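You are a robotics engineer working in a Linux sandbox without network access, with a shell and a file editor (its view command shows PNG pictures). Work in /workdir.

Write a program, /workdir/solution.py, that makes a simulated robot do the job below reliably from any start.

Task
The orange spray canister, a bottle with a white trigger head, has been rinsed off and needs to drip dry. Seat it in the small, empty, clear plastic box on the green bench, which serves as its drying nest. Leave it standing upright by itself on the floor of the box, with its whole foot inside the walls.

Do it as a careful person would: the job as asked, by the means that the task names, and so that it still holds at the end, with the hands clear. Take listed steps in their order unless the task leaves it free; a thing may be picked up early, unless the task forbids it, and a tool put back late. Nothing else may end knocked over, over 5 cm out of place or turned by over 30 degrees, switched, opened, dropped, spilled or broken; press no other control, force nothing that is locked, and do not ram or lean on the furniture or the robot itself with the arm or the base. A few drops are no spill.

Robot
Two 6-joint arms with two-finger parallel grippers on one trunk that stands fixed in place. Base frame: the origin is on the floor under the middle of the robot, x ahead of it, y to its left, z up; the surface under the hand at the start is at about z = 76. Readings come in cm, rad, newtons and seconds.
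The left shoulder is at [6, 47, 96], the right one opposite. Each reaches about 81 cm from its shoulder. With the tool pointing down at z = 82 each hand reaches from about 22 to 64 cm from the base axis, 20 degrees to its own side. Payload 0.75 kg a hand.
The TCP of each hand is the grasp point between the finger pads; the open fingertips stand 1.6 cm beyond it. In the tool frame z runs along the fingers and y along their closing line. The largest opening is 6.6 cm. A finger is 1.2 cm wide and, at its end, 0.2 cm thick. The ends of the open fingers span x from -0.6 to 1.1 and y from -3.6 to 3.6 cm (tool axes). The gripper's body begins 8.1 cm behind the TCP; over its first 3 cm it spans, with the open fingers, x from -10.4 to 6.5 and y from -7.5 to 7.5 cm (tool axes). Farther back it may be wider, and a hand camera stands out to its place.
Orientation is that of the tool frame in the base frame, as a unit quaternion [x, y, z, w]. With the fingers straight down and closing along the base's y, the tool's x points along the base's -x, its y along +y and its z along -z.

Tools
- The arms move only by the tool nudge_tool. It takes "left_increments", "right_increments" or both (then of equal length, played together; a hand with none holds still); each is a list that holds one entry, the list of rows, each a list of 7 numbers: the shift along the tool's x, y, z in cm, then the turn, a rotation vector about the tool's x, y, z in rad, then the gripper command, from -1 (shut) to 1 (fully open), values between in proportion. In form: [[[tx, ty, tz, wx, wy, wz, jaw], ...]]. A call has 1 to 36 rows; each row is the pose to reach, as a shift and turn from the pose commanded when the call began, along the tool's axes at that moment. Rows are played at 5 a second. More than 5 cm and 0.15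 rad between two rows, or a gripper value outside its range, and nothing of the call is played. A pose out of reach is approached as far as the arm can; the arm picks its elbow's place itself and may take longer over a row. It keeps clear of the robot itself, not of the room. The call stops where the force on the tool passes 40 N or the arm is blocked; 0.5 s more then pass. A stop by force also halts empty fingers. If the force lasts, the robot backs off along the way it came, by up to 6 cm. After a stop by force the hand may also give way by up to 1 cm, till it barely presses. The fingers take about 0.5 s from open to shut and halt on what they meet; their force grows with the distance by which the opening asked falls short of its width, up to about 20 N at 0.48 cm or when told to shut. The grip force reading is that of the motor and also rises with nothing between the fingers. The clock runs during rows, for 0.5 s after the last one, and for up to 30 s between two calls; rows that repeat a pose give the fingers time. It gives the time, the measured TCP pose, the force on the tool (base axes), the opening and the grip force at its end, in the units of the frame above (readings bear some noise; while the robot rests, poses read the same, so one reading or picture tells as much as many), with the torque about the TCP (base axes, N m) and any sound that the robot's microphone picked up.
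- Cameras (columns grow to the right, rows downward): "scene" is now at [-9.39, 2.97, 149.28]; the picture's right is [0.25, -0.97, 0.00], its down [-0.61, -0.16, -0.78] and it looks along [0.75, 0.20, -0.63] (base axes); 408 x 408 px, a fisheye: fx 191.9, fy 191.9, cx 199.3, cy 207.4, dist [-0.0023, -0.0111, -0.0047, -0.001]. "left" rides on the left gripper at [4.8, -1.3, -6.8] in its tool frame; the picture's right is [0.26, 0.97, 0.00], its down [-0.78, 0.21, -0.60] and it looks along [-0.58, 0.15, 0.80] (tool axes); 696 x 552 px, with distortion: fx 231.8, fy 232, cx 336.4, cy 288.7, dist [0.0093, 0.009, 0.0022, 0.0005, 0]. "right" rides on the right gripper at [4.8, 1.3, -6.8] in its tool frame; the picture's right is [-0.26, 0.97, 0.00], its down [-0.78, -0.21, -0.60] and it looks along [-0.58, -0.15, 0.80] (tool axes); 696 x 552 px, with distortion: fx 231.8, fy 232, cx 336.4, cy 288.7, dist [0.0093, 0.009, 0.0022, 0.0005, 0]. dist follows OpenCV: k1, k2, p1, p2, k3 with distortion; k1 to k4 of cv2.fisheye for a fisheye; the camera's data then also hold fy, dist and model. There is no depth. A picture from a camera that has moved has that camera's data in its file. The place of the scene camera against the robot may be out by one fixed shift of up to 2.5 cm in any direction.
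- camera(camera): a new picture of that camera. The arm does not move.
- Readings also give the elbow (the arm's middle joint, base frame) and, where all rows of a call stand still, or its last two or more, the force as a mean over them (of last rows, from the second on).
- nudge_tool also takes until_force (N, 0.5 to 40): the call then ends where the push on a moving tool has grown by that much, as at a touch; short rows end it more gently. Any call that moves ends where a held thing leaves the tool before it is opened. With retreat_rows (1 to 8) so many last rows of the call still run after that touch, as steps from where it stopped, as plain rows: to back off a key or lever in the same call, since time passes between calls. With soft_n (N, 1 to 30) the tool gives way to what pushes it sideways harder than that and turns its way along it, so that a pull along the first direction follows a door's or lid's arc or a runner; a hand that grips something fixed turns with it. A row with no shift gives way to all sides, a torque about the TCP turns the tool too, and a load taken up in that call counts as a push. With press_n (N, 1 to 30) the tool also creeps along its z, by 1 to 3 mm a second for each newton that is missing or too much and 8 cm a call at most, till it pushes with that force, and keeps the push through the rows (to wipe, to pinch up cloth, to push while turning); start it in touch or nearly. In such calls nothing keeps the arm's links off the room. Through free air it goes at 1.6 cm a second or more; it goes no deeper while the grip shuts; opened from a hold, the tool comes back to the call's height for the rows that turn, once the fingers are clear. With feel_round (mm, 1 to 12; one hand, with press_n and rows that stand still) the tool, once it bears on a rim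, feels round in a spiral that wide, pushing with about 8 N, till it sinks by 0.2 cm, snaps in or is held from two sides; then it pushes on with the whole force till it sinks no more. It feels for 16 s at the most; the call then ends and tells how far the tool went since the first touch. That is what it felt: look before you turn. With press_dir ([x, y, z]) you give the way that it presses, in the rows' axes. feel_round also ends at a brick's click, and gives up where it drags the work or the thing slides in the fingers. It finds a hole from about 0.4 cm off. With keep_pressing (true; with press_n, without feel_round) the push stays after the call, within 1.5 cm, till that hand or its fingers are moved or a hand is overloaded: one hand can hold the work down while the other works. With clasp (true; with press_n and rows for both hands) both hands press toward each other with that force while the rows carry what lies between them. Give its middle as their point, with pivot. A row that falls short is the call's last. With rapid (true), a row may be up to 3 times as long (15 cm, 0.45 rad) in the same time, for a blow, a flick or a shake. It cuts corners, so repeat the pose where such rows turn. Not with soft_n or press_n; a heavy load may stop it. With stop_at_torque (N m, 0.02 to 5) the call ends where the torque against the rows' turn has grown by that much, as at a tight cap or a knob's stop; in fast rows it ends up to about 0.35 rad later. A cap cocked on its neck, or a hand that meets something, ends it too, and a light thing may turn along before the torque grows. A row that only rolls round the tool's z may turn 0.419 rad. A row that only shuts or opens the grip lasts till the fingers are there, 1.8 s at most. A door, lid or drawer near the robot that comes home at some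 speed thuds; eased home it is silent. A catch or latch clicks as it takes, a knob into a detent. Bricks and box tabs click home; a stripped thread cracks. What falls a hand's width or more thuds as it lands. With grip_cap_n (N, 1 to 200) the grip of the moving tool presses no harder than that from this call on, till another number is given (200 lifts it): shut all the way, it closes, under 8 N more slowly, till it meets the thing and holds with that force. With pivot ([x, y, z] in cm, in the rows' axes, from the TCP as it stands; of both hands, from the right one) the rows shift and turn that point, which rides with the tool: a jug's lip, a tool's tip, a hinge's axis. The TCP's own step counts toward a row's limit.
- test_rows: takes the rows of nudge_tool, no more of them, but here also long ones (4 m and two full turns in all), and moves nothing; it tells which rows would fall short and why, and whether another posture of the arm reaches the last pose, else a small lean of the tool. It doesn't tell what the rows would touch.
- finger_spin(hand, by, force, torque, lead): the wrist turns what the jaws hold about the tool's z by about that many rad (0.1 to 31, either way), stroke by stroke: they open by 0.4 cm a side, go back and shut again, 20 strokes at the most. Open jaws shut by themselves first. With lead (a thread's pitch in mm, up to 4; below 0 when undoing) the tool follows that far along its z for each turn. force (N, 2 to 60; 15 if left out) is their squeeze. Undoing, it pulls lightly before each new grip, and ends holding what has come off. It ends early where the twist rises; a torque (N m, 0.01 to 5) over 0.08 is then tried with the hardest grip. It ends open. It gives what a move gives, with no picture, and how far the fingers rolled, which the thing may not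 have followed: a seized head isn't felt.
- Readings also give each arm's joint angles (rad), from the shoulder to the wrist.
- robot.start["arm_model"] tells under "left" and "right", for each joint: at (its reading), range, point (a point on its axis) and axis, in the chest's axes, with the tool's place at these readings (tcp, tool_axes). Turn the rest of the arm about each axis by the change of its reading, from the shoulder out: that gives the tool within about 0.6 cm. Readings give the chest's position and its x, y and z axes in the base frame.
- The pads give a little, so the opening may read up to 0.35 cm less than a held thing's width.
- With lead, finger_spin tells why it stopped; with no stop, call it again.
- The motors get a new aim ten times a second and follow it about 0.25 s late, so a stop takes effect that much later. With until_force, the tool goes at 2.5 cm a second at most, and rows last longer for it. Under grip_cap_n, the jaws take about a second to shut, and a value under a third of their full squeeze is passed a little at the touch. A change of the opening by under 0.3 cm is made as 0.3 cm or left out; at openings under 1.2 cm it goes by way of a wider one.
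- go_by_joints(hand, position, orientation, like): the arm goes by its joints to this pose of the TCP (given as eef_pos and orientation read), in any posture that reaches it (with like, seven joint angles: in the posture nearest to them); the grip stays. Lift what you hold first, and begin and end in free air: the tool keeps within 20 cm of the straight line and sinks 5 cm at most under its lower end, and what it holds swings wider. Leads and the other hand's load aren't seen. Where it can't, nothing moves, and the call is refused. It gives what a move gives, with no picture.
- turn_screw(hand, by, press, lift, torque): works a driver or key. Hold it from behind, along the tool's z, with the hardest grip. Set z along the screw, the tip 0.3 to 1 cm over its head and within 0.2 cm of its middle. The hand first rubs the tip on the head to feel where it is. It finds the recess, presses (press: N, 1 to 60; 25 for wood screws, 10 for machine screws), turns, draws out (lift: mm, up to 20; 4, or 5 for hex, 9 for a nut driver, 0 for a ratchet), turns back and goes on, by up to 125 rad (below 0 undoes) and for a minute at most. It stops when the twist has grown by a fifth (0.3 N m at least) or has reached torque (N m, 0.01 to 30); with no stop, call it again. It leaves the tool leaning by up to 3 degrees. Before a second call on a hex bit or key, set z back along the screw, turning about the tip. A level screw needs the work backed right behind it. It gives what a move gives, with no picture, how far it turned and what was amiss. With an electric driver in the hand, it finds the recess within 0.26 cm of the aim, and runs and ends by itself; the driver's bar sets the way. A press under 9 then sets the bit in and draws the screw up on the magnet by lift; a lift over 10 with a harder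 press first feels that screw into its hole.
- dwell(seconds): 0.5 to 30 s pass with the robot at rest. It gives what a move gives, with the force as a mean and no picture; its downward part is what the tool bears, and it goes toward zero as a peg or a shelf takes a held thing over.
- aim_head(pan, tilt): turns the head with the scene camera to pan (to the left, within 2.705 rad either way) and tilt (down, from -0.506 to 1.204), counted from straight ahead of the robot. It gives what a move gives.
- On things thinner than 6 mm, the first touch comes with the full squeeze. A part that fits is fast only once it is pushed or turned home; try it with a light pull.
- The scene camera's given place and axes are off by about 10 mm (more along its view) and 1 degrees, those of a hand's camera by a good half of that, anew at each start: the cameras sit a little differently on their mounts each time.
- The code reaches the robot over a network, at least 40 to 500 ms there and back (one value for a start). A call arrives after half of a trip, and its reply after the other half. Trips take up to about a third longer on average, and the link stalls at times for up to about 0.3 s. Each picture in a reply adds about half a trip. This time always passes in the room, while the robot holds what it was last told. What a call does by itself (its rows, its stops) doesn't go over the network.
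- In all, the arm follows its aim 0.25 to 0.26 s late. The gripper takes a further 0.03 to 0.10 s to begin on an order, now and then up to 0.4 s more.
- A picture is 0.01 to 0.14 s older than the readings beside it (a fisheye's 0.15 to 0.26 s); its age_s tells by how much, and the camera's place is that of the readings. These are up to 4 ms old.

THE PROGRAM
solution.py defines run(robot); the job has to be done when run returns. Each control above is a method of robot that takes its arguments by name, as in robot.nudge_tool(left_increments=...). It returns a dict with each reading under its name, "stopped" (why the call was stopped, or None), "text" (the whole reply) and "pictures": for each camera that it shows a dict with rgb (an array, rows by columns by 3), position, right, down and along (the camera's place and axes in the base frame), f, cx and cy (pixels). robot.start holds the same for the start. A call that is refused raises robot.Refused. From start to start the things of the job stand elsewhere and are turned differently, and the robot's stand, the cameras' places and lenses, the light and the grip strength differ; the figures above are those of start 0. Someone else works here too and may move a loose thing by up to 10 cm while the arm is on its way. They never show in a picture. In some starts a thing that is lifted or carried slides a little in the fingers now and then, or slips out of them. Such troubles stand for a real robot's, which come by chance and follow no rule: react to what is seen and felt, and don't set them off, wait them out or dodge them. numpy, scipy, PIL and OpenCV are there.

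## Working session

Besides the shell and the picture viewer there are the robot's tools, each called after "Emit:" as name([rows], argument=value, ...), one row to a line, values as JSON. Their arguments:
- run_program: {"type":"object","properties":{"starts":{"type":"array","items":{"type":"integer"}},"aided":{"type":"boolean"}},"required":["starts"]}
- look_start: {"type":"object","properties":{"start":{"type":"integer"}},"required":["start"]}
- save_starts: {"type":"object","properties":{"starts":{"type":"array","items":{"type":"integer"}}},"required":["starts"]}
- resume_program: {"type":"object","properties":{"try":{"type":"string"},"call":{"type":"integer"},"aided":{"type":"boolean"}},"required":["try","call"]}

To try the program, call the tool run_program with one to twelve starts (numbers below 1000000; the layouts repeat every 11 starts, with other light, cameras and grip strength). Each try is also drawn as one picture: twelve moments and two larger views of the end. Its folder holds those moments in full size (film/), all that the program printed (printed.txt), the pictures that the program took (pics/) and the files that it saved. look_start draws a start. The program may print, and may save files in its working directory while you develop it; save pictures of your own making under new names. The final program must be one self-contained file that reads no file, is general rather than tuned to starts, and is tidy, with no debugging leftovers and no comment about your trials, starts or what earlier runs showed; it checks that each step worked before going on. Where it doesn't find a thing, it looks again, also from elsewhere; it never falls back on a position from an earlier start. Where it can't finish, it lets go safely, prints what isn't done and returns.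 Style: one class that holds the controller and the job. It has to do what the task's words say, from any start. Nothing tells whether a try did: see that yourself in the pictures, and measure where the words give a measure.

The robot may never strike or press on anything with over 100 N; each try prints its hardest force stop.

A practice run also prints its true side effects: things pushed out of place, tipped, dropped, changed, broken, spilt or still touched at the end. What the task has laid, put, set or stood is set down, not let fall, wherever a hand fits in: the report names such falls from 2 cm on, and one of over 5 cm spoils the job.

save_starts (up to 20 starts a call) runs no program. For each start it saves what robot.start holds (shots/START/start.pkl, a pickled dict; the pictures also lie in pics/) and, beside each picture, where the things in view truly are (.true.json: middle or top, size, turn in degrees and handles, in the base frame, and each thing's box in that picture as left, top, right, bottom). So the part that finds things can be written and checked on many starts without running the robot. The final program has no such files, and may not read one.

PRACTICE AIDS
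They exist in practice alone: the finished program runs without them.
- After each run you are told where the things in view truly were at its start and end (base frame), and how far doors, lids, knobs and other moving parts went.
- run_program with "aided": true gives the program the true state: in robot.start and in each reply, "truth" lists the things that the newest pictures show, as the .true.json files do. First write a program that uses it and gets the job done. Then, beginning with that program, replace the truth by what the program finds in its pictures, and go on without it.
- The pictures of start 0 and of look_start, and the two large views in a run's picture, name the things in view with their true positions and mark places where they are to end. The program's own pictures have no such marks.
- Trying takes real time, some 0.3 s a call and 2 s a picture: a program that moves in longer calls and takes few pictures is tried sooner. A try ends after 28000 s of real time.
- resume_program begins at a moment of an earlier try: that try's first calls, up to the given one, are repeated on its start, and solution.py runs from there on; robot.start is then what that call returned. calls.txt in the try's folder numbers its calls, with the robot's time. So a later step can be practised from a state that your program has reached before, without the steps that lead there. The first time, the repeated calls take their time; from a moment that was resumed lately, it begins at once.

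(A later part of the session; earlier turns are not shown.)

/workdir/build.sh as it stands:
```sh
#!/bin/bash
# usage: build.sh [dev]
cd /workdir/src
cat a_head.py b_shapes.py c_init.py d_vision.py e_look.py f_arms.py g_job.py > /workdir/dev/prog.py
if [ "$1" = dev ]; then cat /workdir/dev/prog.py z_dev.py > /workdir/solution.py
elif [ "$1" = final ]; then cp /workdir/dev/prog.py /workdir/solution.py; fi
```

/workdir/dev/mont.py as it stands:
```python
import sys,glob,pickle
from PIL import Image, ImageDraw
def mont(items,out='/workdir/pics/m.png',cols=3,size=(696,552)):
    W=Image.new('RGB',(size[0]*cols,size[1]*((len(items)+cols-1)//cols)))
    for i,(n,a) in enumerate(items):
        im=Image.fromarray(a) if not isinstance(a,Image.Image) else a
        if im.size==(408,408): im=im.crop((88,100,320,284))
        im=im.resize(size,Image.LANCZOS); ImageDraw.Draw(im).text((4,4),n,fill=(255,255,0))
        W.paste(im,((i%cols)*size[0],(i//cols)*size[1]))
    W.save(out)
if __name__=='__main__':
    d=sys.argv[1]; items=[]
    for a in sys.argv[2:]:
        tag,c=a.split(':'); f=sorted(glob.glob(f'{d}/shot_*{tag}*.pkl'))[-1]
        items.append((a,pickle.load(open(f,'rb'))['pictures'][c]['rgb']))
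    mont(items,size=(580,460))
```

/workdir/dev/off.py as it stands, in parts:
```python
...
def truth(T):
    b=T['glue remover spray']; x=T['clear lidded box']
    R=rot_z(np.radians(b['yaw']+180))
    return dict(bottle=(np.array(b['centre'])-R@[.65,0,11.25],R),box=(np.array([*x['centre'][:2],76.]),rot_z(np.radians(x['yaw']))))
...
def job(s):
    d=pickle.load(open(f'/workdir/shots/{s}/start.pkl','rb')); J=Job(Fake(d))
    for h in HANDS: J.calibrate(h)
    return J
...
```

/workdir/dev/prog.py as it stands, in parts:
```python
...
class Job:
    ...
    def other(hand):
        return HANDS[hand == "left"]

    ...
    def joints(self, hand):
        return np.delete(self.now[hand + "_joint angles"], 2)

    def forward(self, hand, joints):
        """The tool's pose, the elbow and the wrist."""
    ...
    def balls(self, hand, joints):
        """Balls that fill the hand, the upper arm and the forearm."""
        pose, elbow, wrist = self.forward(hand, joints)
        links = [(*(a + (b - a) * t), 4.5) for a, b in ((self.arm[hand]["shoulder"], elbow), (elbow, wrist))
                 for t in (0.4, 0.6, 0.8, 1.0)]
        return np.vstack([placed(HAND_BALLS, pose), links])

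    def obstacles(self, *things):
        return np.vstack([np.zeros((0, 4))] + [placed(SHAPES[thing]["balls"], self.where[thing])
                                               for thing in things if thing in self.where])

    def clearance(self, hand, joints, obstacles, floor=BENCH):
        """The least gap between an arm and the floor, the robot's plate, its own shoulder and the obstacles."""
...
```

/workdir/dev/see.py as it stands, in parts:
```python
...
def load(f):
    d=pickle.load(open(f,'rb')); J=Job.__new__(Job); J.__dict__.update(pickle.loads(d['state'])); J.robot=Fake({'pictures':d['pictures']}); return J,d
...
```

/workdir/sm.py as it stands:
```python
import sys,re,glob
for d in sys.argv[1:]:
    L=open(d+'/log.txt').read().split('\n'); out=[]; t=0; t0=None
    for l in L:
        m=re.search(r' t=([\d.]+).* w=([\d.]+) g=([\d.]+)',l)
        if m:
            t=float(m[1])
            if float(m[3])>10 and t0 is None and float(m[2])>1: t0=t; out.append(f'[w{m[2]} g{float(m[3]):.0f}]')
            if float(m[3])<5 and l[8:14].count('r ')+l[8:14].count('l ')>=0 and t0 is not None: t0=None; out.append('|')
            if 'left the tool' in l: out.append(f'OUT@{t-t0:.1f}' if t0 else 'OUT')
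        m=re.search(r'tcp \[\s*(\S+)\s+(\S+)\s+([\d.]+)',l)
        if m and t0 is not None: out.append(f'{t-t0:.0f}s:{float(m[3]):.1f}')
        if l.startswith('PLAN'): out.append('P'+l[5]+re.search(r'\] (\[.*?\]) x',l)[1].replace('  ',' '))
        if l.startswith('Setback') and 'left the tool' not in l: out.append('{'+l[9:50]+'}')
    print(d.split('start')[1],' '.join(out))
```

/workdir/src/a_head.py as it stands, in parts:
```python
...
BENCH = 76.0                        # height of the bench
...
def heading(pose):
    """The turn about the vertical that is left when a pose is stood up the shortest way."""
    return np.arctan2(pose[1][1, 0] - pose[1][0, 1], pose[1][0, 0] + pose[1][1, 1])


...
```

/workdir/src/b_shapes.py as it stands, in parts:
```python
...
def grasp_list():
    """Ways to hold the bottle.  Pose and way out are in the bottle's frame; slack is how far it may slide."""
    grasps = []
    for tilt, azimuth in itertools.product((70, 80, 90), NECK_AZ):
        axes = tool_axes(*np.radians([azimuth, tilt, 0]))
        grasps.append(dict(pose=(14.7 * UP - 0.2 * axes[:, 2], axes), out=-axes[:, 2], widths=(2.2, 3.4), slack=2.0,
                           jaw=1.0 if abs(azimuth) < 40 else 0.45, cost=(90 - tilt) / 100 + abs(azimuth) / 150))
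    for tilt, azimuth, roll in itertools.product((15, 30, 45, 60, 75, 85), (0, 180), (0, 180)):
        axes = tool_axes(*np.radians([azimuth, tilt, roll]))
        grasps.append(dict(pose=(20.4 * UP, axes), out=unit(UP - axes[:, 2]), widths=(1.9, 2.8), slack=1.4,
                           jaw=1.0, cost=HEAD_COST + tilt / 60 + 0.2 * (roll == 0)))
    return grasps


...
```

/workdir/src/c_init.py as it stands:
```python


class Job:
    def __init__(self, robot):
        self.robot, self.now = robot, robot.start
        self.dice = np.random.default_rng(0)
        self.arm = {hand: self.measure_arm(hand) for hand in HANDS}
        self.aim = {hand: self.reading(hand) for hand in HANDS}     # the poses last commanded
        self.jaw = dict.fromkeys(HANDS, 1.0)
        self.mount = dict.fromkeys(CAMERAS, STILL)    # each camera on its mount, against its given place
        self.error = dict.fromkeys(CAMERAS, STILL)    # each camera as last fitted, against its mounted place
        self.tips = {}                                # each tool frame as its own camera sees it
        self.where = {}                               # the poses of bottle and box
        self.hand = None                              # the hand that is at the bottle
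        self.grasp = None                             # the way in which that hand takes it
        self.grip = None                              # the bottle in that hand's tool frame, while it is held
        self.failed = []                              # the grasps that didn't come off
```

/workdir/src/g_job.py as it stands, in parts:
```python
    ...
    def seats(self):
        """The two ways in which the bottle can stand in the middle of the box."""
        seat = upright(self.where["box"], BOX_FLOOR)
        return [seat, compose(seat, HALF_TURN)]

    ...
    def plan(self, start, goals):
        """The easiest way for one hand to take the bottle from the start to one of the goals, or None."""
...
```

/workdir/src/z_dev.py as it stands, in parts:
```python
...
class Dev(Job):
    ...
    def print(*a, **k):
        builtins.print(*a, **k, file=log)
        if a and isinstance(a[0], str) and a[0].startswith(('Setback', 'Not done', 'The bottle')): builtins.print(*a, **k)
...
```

```bash
cd /workdir; cut -c1-210 runs/007_start16/log.txt | grep -v TRUE | sed -n 14,70p; cat dev/off.py | head -80; cat dev/t6.py
```

```text
     bottle [26.58 17.94 76.06] h-85 l0.6 box [33.03  0.24 76.03] h90 l0.4 rel [17.72  6.4  -0.03] h-176 l0.5 tcp [-0.38 -0.   14.59] z [ 0.98  0.01 -0.18]
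   #21 l 7 t=32.5 [28.22 18.74 91.09] F[-9.  4.  9.] w=2.88 g=20.4  
   #22 l 3 t=33.7 [28.28 18.68 92.71] F[  4.  -0. -19.] w=2.88 g=20.7  
   #23 l 2 t=34.7 [28.23 18.47 93.92] F[  4.   0. -13.] w=2.88 g=20.9  
L4 #26 1.1s bot/l:0.73(172) bot/r:0.81(134) bot/s:0.60(87) box/r:0.80(105) box/s:0.69(75)
     bottle [26.86 17.69 78.79] h-85 l0.5 box [32.93  0.22 76.04] h90 l0.3 rel [17.5   6.    2.69] h-175 l0.7 tcp [-0.27 -0.22 14.47] z [ 0.98 -0.01 -0.2 ]
   #27 l 7 t=38.2 [28.86 16.57 98.73] F[  0.   1. -18.] w=2.88 g=20.3  
L5 #30 1.2s bot/l:0.49(117) bot/r:0.76(98) bot/s:0.60(93) box/r:0.83(114) box/s:0.72(79)
     bottle [27.56 16.08 83.36] h-86 l0.4 box [32.75  0.14 76.04] h91 l0.3 rel [16.01  5.04  7.26] h-177 l0.4 tcp [-0.25 -0.19 14.53] z [ 0.98  0.02 -0.2 ]
   #31 l 12 t=42.9 [ 34.1    0.96 100.  ] F[-10.  13.  -4.] w=2.88 g=20.7  
   #32 l 1 t=43.7 [34.08  0.69 99.57] F[-11.  12.  -3.] w=2.88 g=20.3  
L6 #35 0.9s bot/l:0.68(163) bot/r:0.76(169) bot/s:0.52(82) box/r:0.80(90) box/s:0.68(59)
     bottle [33.15  0.32 84.07] h-87 l1.4 box [32.76  0.27 76.04] h90 l0.3 rel [ 0.03 -0.35  8.04] h-177 l1.7 tcp [-0.22 -0.19 14.61] z [ 0.98 -0.01 -0.2 ]
   #36 l 6 t=46.9 [33.94  0.52 95.52] F[ 1. -3.  1.] w=2.88 g=20.4  
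   #37 l 1 t=47.8 [34.03  0.89 95.14] F[ 2. -4.  2.] w=2.88 g=20.5  
L7 #40 1.0s bot/l:0.70(168) bot/r:0.74(212) bot/s:0.51(78) box/r:0.80(90) box/s:0.62(50)
     bottle [32.51  0.28 79.68] h-91 l0.9 box [32.81  0.31 76.04] h90 l0.1 rel [-0.04  0.31  3.64] h179 l0.8 tcp [-0.18 -0.18 14.59] z [ 0.98 -0.   -0.19]
   #41 l 7 t=51.2 [33.93  0.95 91.82] F[-0.  0.  5.] w=2.88 g=20.6  
L8 #44 1.8s bot/l:0.70(166) bot/r:0.66(149) bot/s:0.51(79) box/r:0.80(87) box/s:0.58(42)
     bottle [32.28  0.18 76.38] h-91 l1.3 box [32.92  0.31 76.05] h90 l0.1 rel [-0.13  0.64  0.32] h179 l1.2 tcp [-0.29 -0.22 14.53] z [ 0.98 -0.   -0.18]
   #45 l 7 t=56.3 [33.98  0.98 91.76] F[-2.  1.  4.] w=6.6 g=0.1  
   #46 l 11 t=59.1 [34.11  8.87 97.57] F[ -2.   1. -10.] w=6.6 g=0.1  
L9 #49 3.1s bot/l:0.66(136) bot/r:0.67(157) bot/s:0.54(84) box/r:0.79(85) box/s:0.64(51)
     bottle [31.88  0.31 76.33] h-91 l0.9 box [32.53  0.43 76.02] h90 l0.1 rel [-0.12  0.65  0.31] h179 l0.8 
The bottle stands upright in the box.
from prog import *
import pickle,glob,time,json
from mont import mont
np.set_printoptions(precision=2,suppress=True,linewidth=190)
def truth(T):
    b=T['glue remover spray']; x=T['clear lidded box']
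    R=rot_z(np.radians(b['yaw']+180))
    return dict(bottle=(np.array(b['centre'])-R@[.65,0,11.25],R),box=(np.array([*x['centre'][:2],76.]),rot_z(np.radians(x['yaw']))))
class Fake:
    def __init__(s,start): s.start=start; s.pics=start['pictures']
    def camera(s,camera): return {'pictures':s.pics}
def job(s):
    d=pickle.load(open(f'/workdir/shots/{s}/start.pkl','rb')); J=Job(Fake(d))
    for h in HANDS: J.calibrate(h)
    return J
def draw(J,view,fits):
    im=view['picture']['rgb'].copy(); s=3; im=cv2.resize(im,None,fx=s,fy=s,interpolation=cv2.INTER_CUBIC); allp=[]
    for thing,seen in fits.items():
        pts,n,k=J.outline(view,SHAPES[thing],seen); px=J.project(view,pts@seen[1].T+seen[0]); allp.append(px[J.in_frame(view,px)])
        for p in px: cv2.circle(im,tuple(np.clip((p+.5)*s,-99,9999).astype(int).tolist()),3 if view['grain']>1 else 1,(255,0,255),-1)
    allp=np.vstack(allp) if allp else []
    if len(allp):
        lo,hi=allp.min(0)*s,allp.max(0)*s; c=(lo+hi)/2; w=max((hi-lo)[0],(hi-lo)[1]*1.26)*.6+30
        M=np.array([[1,0,w-c[0]],[0,1,w/1.26-c[1]]]); im=cv2.warpAffine(im,M,(int(2*w),int(2*w/1.26)))
    return im
from off import *
for s in range(11):
  J=job(s)
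  J.where=truth({t['name']:t for t in json.load(open(f'../shots/{s}/pics/000_scene.true.json'))['things']})
  out=f'{s} '
  for k in range(4):
    p=J.plan(J.where['bottle'],J.seats())
    z=p['pose'][1][:,2]
    out+=f"| {p['hand'][0]} c{p['cost']:.1f} s{J.strain(p['hand'],p['postures']):.1f} {'H' if p['pose'][0][2]>18 else 'N'} t{np.degrees(np.arccos(-z[2])):.0f} az{np.degrees(np.arctan2(z[1],z[0])):.0f} turn{np.degrees(wrap(heading(p['goal'])-heading(p['start']))):.0f} cl{min(J.clearance(p['hand'],q,J.obstacles('box')) for q in p['postures']):.1f} {'R' if J.route(p['hand'],p['postures'][0]) else '-'}"
    J.failed+=[(p['hand'],p['number'])]*20
  print(out)
```

```bash
cd /workdir; python3 sm.py runs/005_* runs/006_* runs/007_* runs/004_start8 runs/004_start2| cut -c1-260; cd dev; sed -i 's/^HEAD_COST, NECK_AZ = .*/HEAD_COST, NECK_AZ = 3, (0, 180)/' ../src/b_shapes.py; sed -i 's/jaw=1.0 if abs(azimuth) < 40 else 0.45, cost=(90 - tilt) \/ 100 + abs(azimuth) \/ 150/jaw=1.0 if azimuth % 180 == 0 else 0.45, cost=(90 - tilt) \/ 100 + (azimuth % 180) \/ 150/' ../src/b_shapes.py; ../build.sh dev; python3 t6.py | cut -c1-130
```

```text
0 Pl[ 0.71 0.  -0.71] [w2.39 g20] 3s:20.4 9s:20.4 15s:20.7 20s:20.7 26s:20.7 30s:20.8 |
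2 Pl[-0.5  0.  -0.87] [w2.38 g32] 3s:20.1 8s:20.1 14s:21.2 18s:21.2 23s:21.2 28s:20.9 |
8 Pl[ 0.5  0.  -0.87] [w2.37 g33] 2s:20.2 OUT@6.1 | Pl[ 0.5  0.  -0.87] [w2.37 g33] 2s:20.2 8s:20.8 13s:21.4 17s:21.4 20s:21.4 |
10 Pl[ 0.5  0.  -0.87] [w2.38 g33] 3s:20.3 10s:20.3 16s:20.3 23s:20.1 27s:20.5 |
11 Pl[ 0.71 0.  -0.71] [w2.38 g21] 3s:20.4 9s:20.5 15s:20.5 20s:20.5 24s:20.5 29s:20.5 33s:20.5 |
12 Pl[ 1.  0.  -0.09] [w2.38 g33] 3s:20.2 6s:20.9 13s:19.9 17s:20.4 22s:19.6 26s:20.0 |
14 Pl[ 0.5  0.  -0.87] {the bottle isn't where it was} Pl[-0.5  0.  -0.87] [w2.37 g28] 3s:20.0 12s:20.1 18s:20.1 | Pr[ 0.87 0.  -0.5 ] [w2.37 g27] 5s:20.6 11s:20.6 21s:20.8 28s:20.9 34s:20.7 |
15 Pl[ 0.5  0.  -0.87] [w2.37 g34] 3s:20.4 8s:20.4 14s:20.7 19s:20.6 23s:20.6 |
16 Pl[ 0.5  0.  -0.87] [w2.38 g21] | [w2.38 g21] 0s:23.6 OUT@5.6 |
17 Pl[-0.71 0.  -0.71] [w2.37 g33] 3s:20.7 9s:20.8 15s:20.9 20s:20.8 25s:20.8 |
18 Pl[-0.71 0.  -0.71] [w2.38 g28] 3s:20.1 7s:20.1 13s:20.1 16s:20.1 21s:20.2 25s:20.2 |
20 Pl[-0.71 0.  -0.71] [w2.36 g29] 3s:20.3 7s:20.3 14s:20.4 18s:20.3 21s:20.4 |
21 Pl[ 0.5  0.  -0.87] [w2.36 g33] 2s:20.4 8s:20.4 13s:20.6 16s:20.4 19s:20.5 22s:20.5 |
16 Pl[ 0.98 0.  -0.17] [w2.88 g20] 2s:14.5 6s:14.5 11s:14.6 15s:14.6 19s:14.5 |
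6 Pl[ 0.  -0.94 -0.34] [w2.81 g24] 3s:14.8 10s:14.8 13s:14.8 {the held bottle and the box aren't both t} 17s:14.8 20s:14.8 {the held bottle and the box aren't both t} 23s:15.0 28s:14.7 35s:14.9 | Pl[ 0.  -0.94 -0.34] [w2.92 g24] 3s:15.2 8s:15.5 15s:15.6 19s:15
8 Pl[ 0.49 0.85 -0.17] [w2.79 g33] 3s:15.9 10s:16.9 {the bottle has slid in the fingers} 10s:17.0 | [w3.15 g33] 0s:16.6 | {no hand can take the bottle to the box} {no hand can take the bottle to the box} {no hand can take the bottle to the box} {no hand can ta
8 
2 
0 | l c1.1 s0.8 N t70 az0 turn-26 cl2.7 -| l c3.9 s0.0 H t45 az0 turn-26 cl11.1 R| l c4.1 s0.0 H t45 az0 turn-26 cl12.3 R| l c4.1 
1 | l c0.3 s0.0 N t80 az0 turn-54 cl3.4 R| l c2.4 s2.0 N t70 az0 turn-54 cl5.0 R| l c4.9 s0.0 H t85 az0 turn-54 cl7.9 R| l c6.9 s2
2 | l c0.4 s0.0 N t70 az180 turn52 cl5.0 R| l c0.9 s0.6 N t80 az180 turn52 cl3.4 R| l c1.7 s1.4 N t90 az180 turn52 cl1.8 R| l c3.7
3 | r c1.9 s0.7 N t80 az0 turn26 cl3.4 R| l c2.4 s2.2 N t80 az180 turn26 cl3.4 R| l c2.6 s2.5 N t90 az180 turn26 cl1.8 R| l c3.3 s
4 | l c3.9 s0.0 H t30 az0 turn-50 cl12.2 R| l c5.2 s0.4 H t85 az0 turn-50 cl4.6 R| l c5.3 s1.6 H t15 az0 turn-50 cl12.2 R| l c5.6 
5 | l c0.1 s0.0 N t80 az0 turn-5 cl2.0 R| l c0.2 s0.0 N t70 az0 turn-5 cl3.9 R| r c1.1 s0.0 N t80 az180 turn-5 cl2.4 R| r c1.2 s0.
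6 | l c0.2 s0.1 N t80 az180 turn0 cl3.4 -| l c0.2 s0.0 N t70 az180 turn0 cl5.0 -| l c1.3 s1.3 N t90 az180 turn0 cl1.8 R| r c3.2 s2
7 | l c1.6 s1.1 N t70 az180 turn-67 cl2.7 -| l c4.2 s0.0 H t45 az180 turn-67 cl12.3 R| l c4.8 s0.8 H t30 az180 turn-67 cl12.2 R| l
8 | l c1.2 s0.8 N t70 az0 turn42 cl5.0 R| l c1.9 s1.6 N t80 az0 turn42 cl3.4 R| l c2.5 s2.4 N t90 az0 turn42 cl1.8 R| l c3.7 s0.0 
9 | l c0.5 s0.0 N t80 az180 turn-96 cl2.0 -| l c2.0 s1.4 N t70 az180 turn-96 cl4.2 -| l c4.4 s0.0 H t45 az180 turn-96 cl12.3 R| l 
10 | l c3.9 s0.0 H t30 az0 turn-55 cl12.2 R| l c5.3 s1.6 H t15 az0 turn-55 cl12.2 R| l c5.7 s1.9 H t15 az180 turn125 cl12.3 R| l c
```

```bash
cd /workdir/dev; cat > t7.py <<'E'
from off import *
for s in (0,6,7,9):
  J=job(s)
  J.where=truth({t['name']:t for t in json.load(open(f'../shots/{s}/pics/000_scene.true.json'))['things']})
  p=J.plan(J.where['bottle'],J.seats()); h=p['hand']; q=p['postures'][0]; q0=J.joints(h)
  print(s,'bottle',J.where['bottle'][0],np.degrees(heading(J.where['bottle'])).round(),'q0',q0,'q',q); 
  pose,e,w=J.forward(h,q); print('   tcp',pose[0],'wrist',w,'elbow',e)
  idle=J.other(h); ob=np.vstack([J.obstacles('bottle','box'),J.balls(idle,J.joints(idle))])
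  print('   ',np.array([J.clearance(h,x,ob,BENCH+6) for x in np.linspace(q0,q,12)]))
  print('   ',np.array([J.clearance(h,x,np.zeros((0,4)),BENCH+6) for x in np.linspace(q0,q,12)]))
print(J.arm['left'])
E
python3 t7.py
```

```text
0 bottle [32.12 24.48 75.95] -64.0 q0 [0.68 0.01 1.71 0.   1.43 0.68] q [-0.21 -0.25  2.84 -1.56 -1.15  0.59]
   tcp [27.91 33.1  94.14] wrist [ 19.68  49.97 100.97] elbow [  4.31  46.64 126.52]
    [1.16 3.6  5.56 5.39 5.72 6.56 7.42 7.89 6.69 5.61 3.83 2.74]
    [17.75 15.86 14.75 14.17 13.83 13.46 12.88 12.08 11.02  9.3   6.36  2.74]
6 bottle [32.2  22.45 75.95] 90.0 q0 [ 0.68 -0.02  1.57 -0.    1.59  0.67] q [-0.2   0.28  2.42 -1.82 -1.49  0.42]
   tcp [32.2  32.5  92.42] wrist [32.2  52.17 95.89] elbow [ 19.87  49.73 123.13]
    [ 6.17  7.62  8.37  8.72  9.3  10.3  11.09  9.99  7.65  6.11  4.14  3.99]
    [17.82 19.48 18.02 16.73 15.56 14.09 12.18  9.99  8.01  6.11  4.89  4.85]
7 bottle [29.   15.85 75.95] 157.0 q0 [ 0.68 -0.01  1.62  0.    1.54  0.67] q [ 1.72 -0.06  2.63  1.56 -1.15 -0.61]
   tcp [20.18 19.59 94.14] wrist [  2.9   26.92 100.97] elbow [  5.36  42.82 126.29]
    [ 7.39  3.28 -0.24  1.69  2.47  3.28  3.42  3.04  2.84  3.5   1.26  3.54]
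    [18.08 18.39 16.43 14.63 13.04 11.97 11.04 10.02  8.97  7.87  6.92  6.1 ]
9 bottle [34.65 18.77 75.95] -174.0 q0 [0.46 0.   1.76 0.   1.39 0.46] q [ 1.6   0.37  2.25  1.77 -1.49 -0.52]
   tcp [24.66 17.72 92.42] wrist [ 5.1  15.66 95.89] elbow [  5.53  30.67 121.86]
    [ 6.71 -0.72 -1.38 -1.05 -1.71  0.94  1.95  1.13  1.    3.1   2.06  2.85]
    [16.62 13.95 12.39 11.61 11.18 10.69  9.91  7.56  5.34  3.98  3.31  2.85]
{'shoulder': array([ 6., 47., 96.]), 'upper': np.float64(30.58276802383984), 'bend': np.float64(0.19589921792320275), 'fore': np.float64(29.997214870501672), 'tool': np.float64(19.97106442234592), 'sign': array([-1.,  1.,  1., -1.,  1., -1.]), 'range': array([[-3.05,  3.05],
       [-1.82,  1.22],
       [ 0.03,  3.11],
       [-3.05,  3.05],
       [-1.83,  2.2 ],
       [-3.05,  3.05]])}
```

```bash
cd /workdir/dev; cat mont.py | head -30; python3 - <<'E'
import json
for s in range(11):
    T=json.load(open(f'../shots/{s}/pics/000_scene.true.json'))['things']
    if s==0: print(T[0])
    print(s,' | '.join(f"{t['name'][:10]} {[round(v) for v in t.get('centre',t.get('top',[0]))]} {[round(v) for v in t.get('size',[0])]}" for t in T))
E
```

```text
import sys,glob,pickle
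from PIL import Image, ImageDraw
def mont(items,out='/workdir/pics/m.png',cols=3,size=(696,552)):
    W=Image.new('RGB',(size[0]*cols,size[1]*((len(items)+cols-1)//cols)))
    for i,(n,a) in enumerate(items):
        im=Image.fromarray(a) if not isinstance(a,Image.Image) else a
        if im.size==(408,408): im=im.crop((88,100,320,284))
        im=im.resize(size,Image.LANCZOS); ImageDraw.Draw(im).text((4,4),n,fill=(255,255,0))
        W.paste(im,((i%cols)*size[0],(i//cols)*size[1]))
    W.save(out)
if __name__=='__main__':
    d=sys.argv[1]; items=[]
    for a in sys.argv[2:]:
        tag,c=a.split(':'); f=sorted(glob.glob(f'{d}/shot_*{tag}*.pkl'))[-1]
        items.append((a,pickle.load(open(f,'rb'))['pictures'][c]['rgb']))
    mont(items,size=(580,460))
{'name': 'glue remover spray', 'centre': [32.4, 23.9, 87.2], 'size': [9.9, 5.2, 22.5], 'yaw': 116.0, 'tilt': 0, 'foot_top_z': [76.0, 98.5], 'box': [165, 234, 191, 276]}
0 glue remov [32, 24, 87] [10, 5, 22] | sample box [33, -5, 76] [13, 6] | glue remov [34, 21, 94] [0] | clear lidd [33, -5, 79] [16, 9, 6] | plastic co [50, 24, 78] [6, 1, 0] | plastic co [51, 24, 78] [6, 1, 0] | plastic co [53, 24, 78] [6, 1, 0] | plastic co [54, 24, 78] [6, 1, 0] | plastic co [56, 24, 78] [6, 1, 0] | plastic co [50, 8, 78] [6, 1, 0] | plastic co [57, 24, 78] [6, 1, 0] | grooved ji [56, 24, 77] [7, 17, 2] | plastic co [51, 8, 78] [6, 1, 0] | chipped co [59, 24, 78] [5, 1, 0] | plastic co [53, 8, 78] [6, 1, 0] | plastic co [54, 8, 78] [6, 1, 0]
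1 glue remov [40, 6, 87] [10, 5, 22] | sample box [38, -10, 76] [13, 6] | glue remov [43, 5, 94] [0] | clear lidd [38, -10, 79] [16, 9, 6] | hand rolle [56, -19, 77] [14, 5, 2] | plastic co [55, 19, 78] [6, 1, 0] | roller whe [56, -25, 78] [0] | plastic co [56, 19, 78] [6, 1, 0] | plastic co [58, 19, 78] [6, 1, 0] | plastic co [55, 3, 78] [6, 1, 0] | plastic co [59, 19, 78] [6, 1, 0] | plastic co [56, 3, 78] [6, 1, 0] | plastic co [58, 3, 78] [6, 1, 0] | plastic co [61, 19, 78] [6, 1, 0] | plastic co [59, 3, 78] [6, 1, 0] | plastic co [62, 19, 78] [6, 1, 0]
2 glue remov [26, 21, 87] [10, 5, 22] | sample box [33, 0, 76] [13, 6] | clear lidd [33, 0, 79] [16, 9, 6] | plastic co [50, 29, 78] [6, 1, 0] | plastic co [51, 29, 78] [6, 1, 0] | plastic co [53, 29, 78] [6, 1, 0] | plastic co [54, 29, 78] [6, 1, 0] | plastic co [56, 29, 78] [6, 1, 0] | plastic co [57, 29, 78] [6, 1, 0] | grooved ji [56, 45, 77] [7, 17, 2] | chipped co [59, 29, 78] [5, 1, 0] | grooved ji [56, 29, 77] [7, 17, 2] | hand rolle [51, -9, 77] [14, 5, 2] | second run [69, 55, 96] [0] | roller whe [51, -15, 78] [0] | plastic co [50, 13, 78] [6, 1, 0]
3 glue remov [35, 17, 87] [10, 5, 22] | sample box [43, -15, 76] [13, 6] | glue remov [36, 20, 94] [0] | clear lidd [43, -15, 79] [16, 9, 6] | plastic co [60, -2, 78] [6, 1, 0] | plastic co [61, -2, 78] [6, 1, 0] | plastic co [63, -2, 78] [6, 1, 0] | hand rolle [61, -24, 77] [14, 5, 2] | plastic co [64, -2, 78] [6, 1, 0] | plastic co [60, 14, 78] [6, 1, 0] | plastic co [66, -2, 78] [6, 1, 0] | plastic co [61, 14, 78] [6, 1, 0] | roller whe [61, -30, 78] [0] | grooved ji [66, -2, 77] [7, 17, 2] | plastic co [67, -2, 78] [6, 1, 0] | plastic co [63, 14, 78] [6, 1, 0]
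4 glue remov [39, 25, 87] [10, 5, 22] | sample box [33, 0, 76] [13, 6] | glue remov [42, 23, 94] [0] | plastic co [50, 29, 78] [6, 1, 0] | plastic co [51, 29, 78] [6, 1, 0] | plastic co [53, 29, 78] [6, 1, 0] | plastic co [54, 29, 78] [6, 1, 0] | plastic co [56, 29, 78] [6, 1, 0] | clear lidd [33, 0, 79] [16, 9, 6] | plastic co [57, 29, 78] [6, 1, 0] | grooved ji [56, 29, 77] [7, 17, 2] | chipped co [59, 30, 78] [5, 1, 0] | grooved ji [56, 45, 77] [7, 17, 2] | plastic co [50, 13, 78] [6, 1, 0] | plastic co [51, 13, 78] [6, 1, 0] | plastic co [53, 13, 78] [6, 1, 0]
5 glue remov [27, 17, 87] [10, 5, 22] | sample box [33, 0, 76] [13, 6] | glue remov [27, 14, 94] [0] | plastic co [50, 29, 78] [6, 1, 0] | plastic co [51, 29, 78] [6, 1, 0] | plastic co [53, 29, 78] [6, 1, 0] | plastic co [54, 29, 78] [6, 1, 0] | plastic co [56, 29, 78] [6, 1, 0] | clear lidd [33, 0, 79] [16, 9, 6] | plastic co [57, 29, 78] [6, 1, 0] | grooved ji [56, 29, 77] [7, 17, 2] | chipped co [59, 30, 78] [5, 1, 0] | grooved ji [56, 45, 77] [7, 17, 2] | plastic co [50, 13, 78] [6, 1, 0] | plastic co [51, 13, 78] [6, 1, 0] | plastic co [53, 13, 78] [6, 1, 0]
6 glue remov [32, 23, 87] [10, 5, 22] | sample box [33, -5, 76] [13, 6] | glue remov [32, 26, 94] [0] | clear lidd [33, -5, 79] [16, 9, 6] | plastic co [50, 24, 78] [6, 1, 0] | plastic co [50, 8, 78] [6, 1, 0] | plastic co [51, 24, 78] [6, 1, 0] | plastic co [51, 8, 78] [6, 1, 0] | hand rolle [51, -14, 77] [14, 5, 2] | plastic co [53, 24, 78] [6, 1, 0] | plastic co [53, 8, 78] [6, 1, 0] | plastic co [54, 24, 78] [6, 1, 0] | plastic co [54, 8, 78] [6, 1, 0] | plastic co [56, 24, 78] [6, 1, 0] | roller whe [51, -20, 78] [0] | plastic co [56, 8, 78] [6, 1, 0]
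7 glue remov [28, 16, 87] [10, 5, 22] | sample box [33, -5, 76] [13, 6] | glue remov [26, 17, 94] [0] | clear lidd [33, -5, 79] [16, 9, 6] | hand rolle [51, -14, 77] [14, 5, 2] | roller whe [51, -20, 78] [0] | plastic co [50, 24, 78] [6, 1, 0] | plastic co [56, 8, 78] [6, 1, 0] | plastic co [51, 24, 78] [6, 1, 0] | plus-one k [61, -8, 79] [0] | plastic co [53, 24, 78] [6, 1, 0] | plastic co [57, 8, 78] [6, 1, 0] | grooved ji [56, 8, 77] [7, 17, 2] | clear key [61, -12, 79] [0] | plastic co [54, 24, 78] [6, 1, 0] | plastic co [59, 8, 78] [6, 1, 0]
8 glue remov [30, 32, 87] [10, 5, 22] | sample box [33, 0, 76] [13, 6] | glue remov [28, 30, 94] [0] | clear lidd [33, 0, 79] [16, 9, 6] | plastic co [50, 13, 78] [6, 1, 0] | plastic co [51, 13, 78] [6, 1, 0] | hand rolle [51, -9, 77] [14, 5, 2] | plastic co [50, 29, 78] [6, 1, 0] | plastic co [53, 13, 78] [6, 1, 0] | plastic co [51, 29, 78] [6, 1, 0] | plastic co [54, 13, 78] [6, 1, 0] | plastic co [53, 29, 78] [6, 1, 0] | plastic co [56, 13, 78] [6, 1, 0] | plastic co [54, 29, 78] [6, 1, 0] | roller whe [51, -15, 78] [0] | grooved ji [56, 13, 77] [7, 17, 2]
9 glue remov [34, 19, 87] [10, 5, 22] | sample box [33, -5, 76] [13, 6] | clear lidd [33, -5, 79] [16, 9, 6] | plastic co [50, 24, 78] [6, 1, 0] | plastic co [51, 24, 78] [6, 1, 0] | plastic co [53, 24, 78] [6, 1, 0] | plastic co [54, 24, 78] [6, 1, 0] | plastic co [56, 24, 78] [6, 1, 0] | hand rolle [51, -14, 77] [14, 5, 2] | plastic co [57, 24, 78] [6, 1, 0] | grooved ji [56, 24, 77] [7, 17, 2] | grooved ji [56, 40, 77] [7, 17, 2] | roller whe [51, -20, 78] [0] | chipped co [59, 24, 78] [5, 1, 0] | plastic co [50, 8, 78] [6, 1, 0] | plus-one k [61, -8, 79] [0]
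10 glue remov [37, 28, 87] [10, 5, 22] | sample box [33, 0, 76] [13, 6] | clear lidd [33, 0, 79] [16, 9, 6] | glue remov [39, 26, 94] [0] | plastic co [50, 13, 78] [6, 1, 0] | hand rolle [51, -9, 77] [14, 5, 2] | plastic co [51, 13, 78] [6, 1, 0] | plastic co [53, 13, 78] [6, 1, 0] | plastic co [50, 29, 78] [6, 1, 0] | roller whe [51, -15, 78] [0] | plastic co [54, 13, 78] [6, 1, 0] | plastic co [51, 29, 78] [6, 1, 0] | second run [69, 55, 96] [0] | plastic co [53, 29, 78] [6, 1, 0] | grooved ji [56, 45, 77] [7, 17, 2] | plastic co [54, 29, 78] [6, 1, 0]
```

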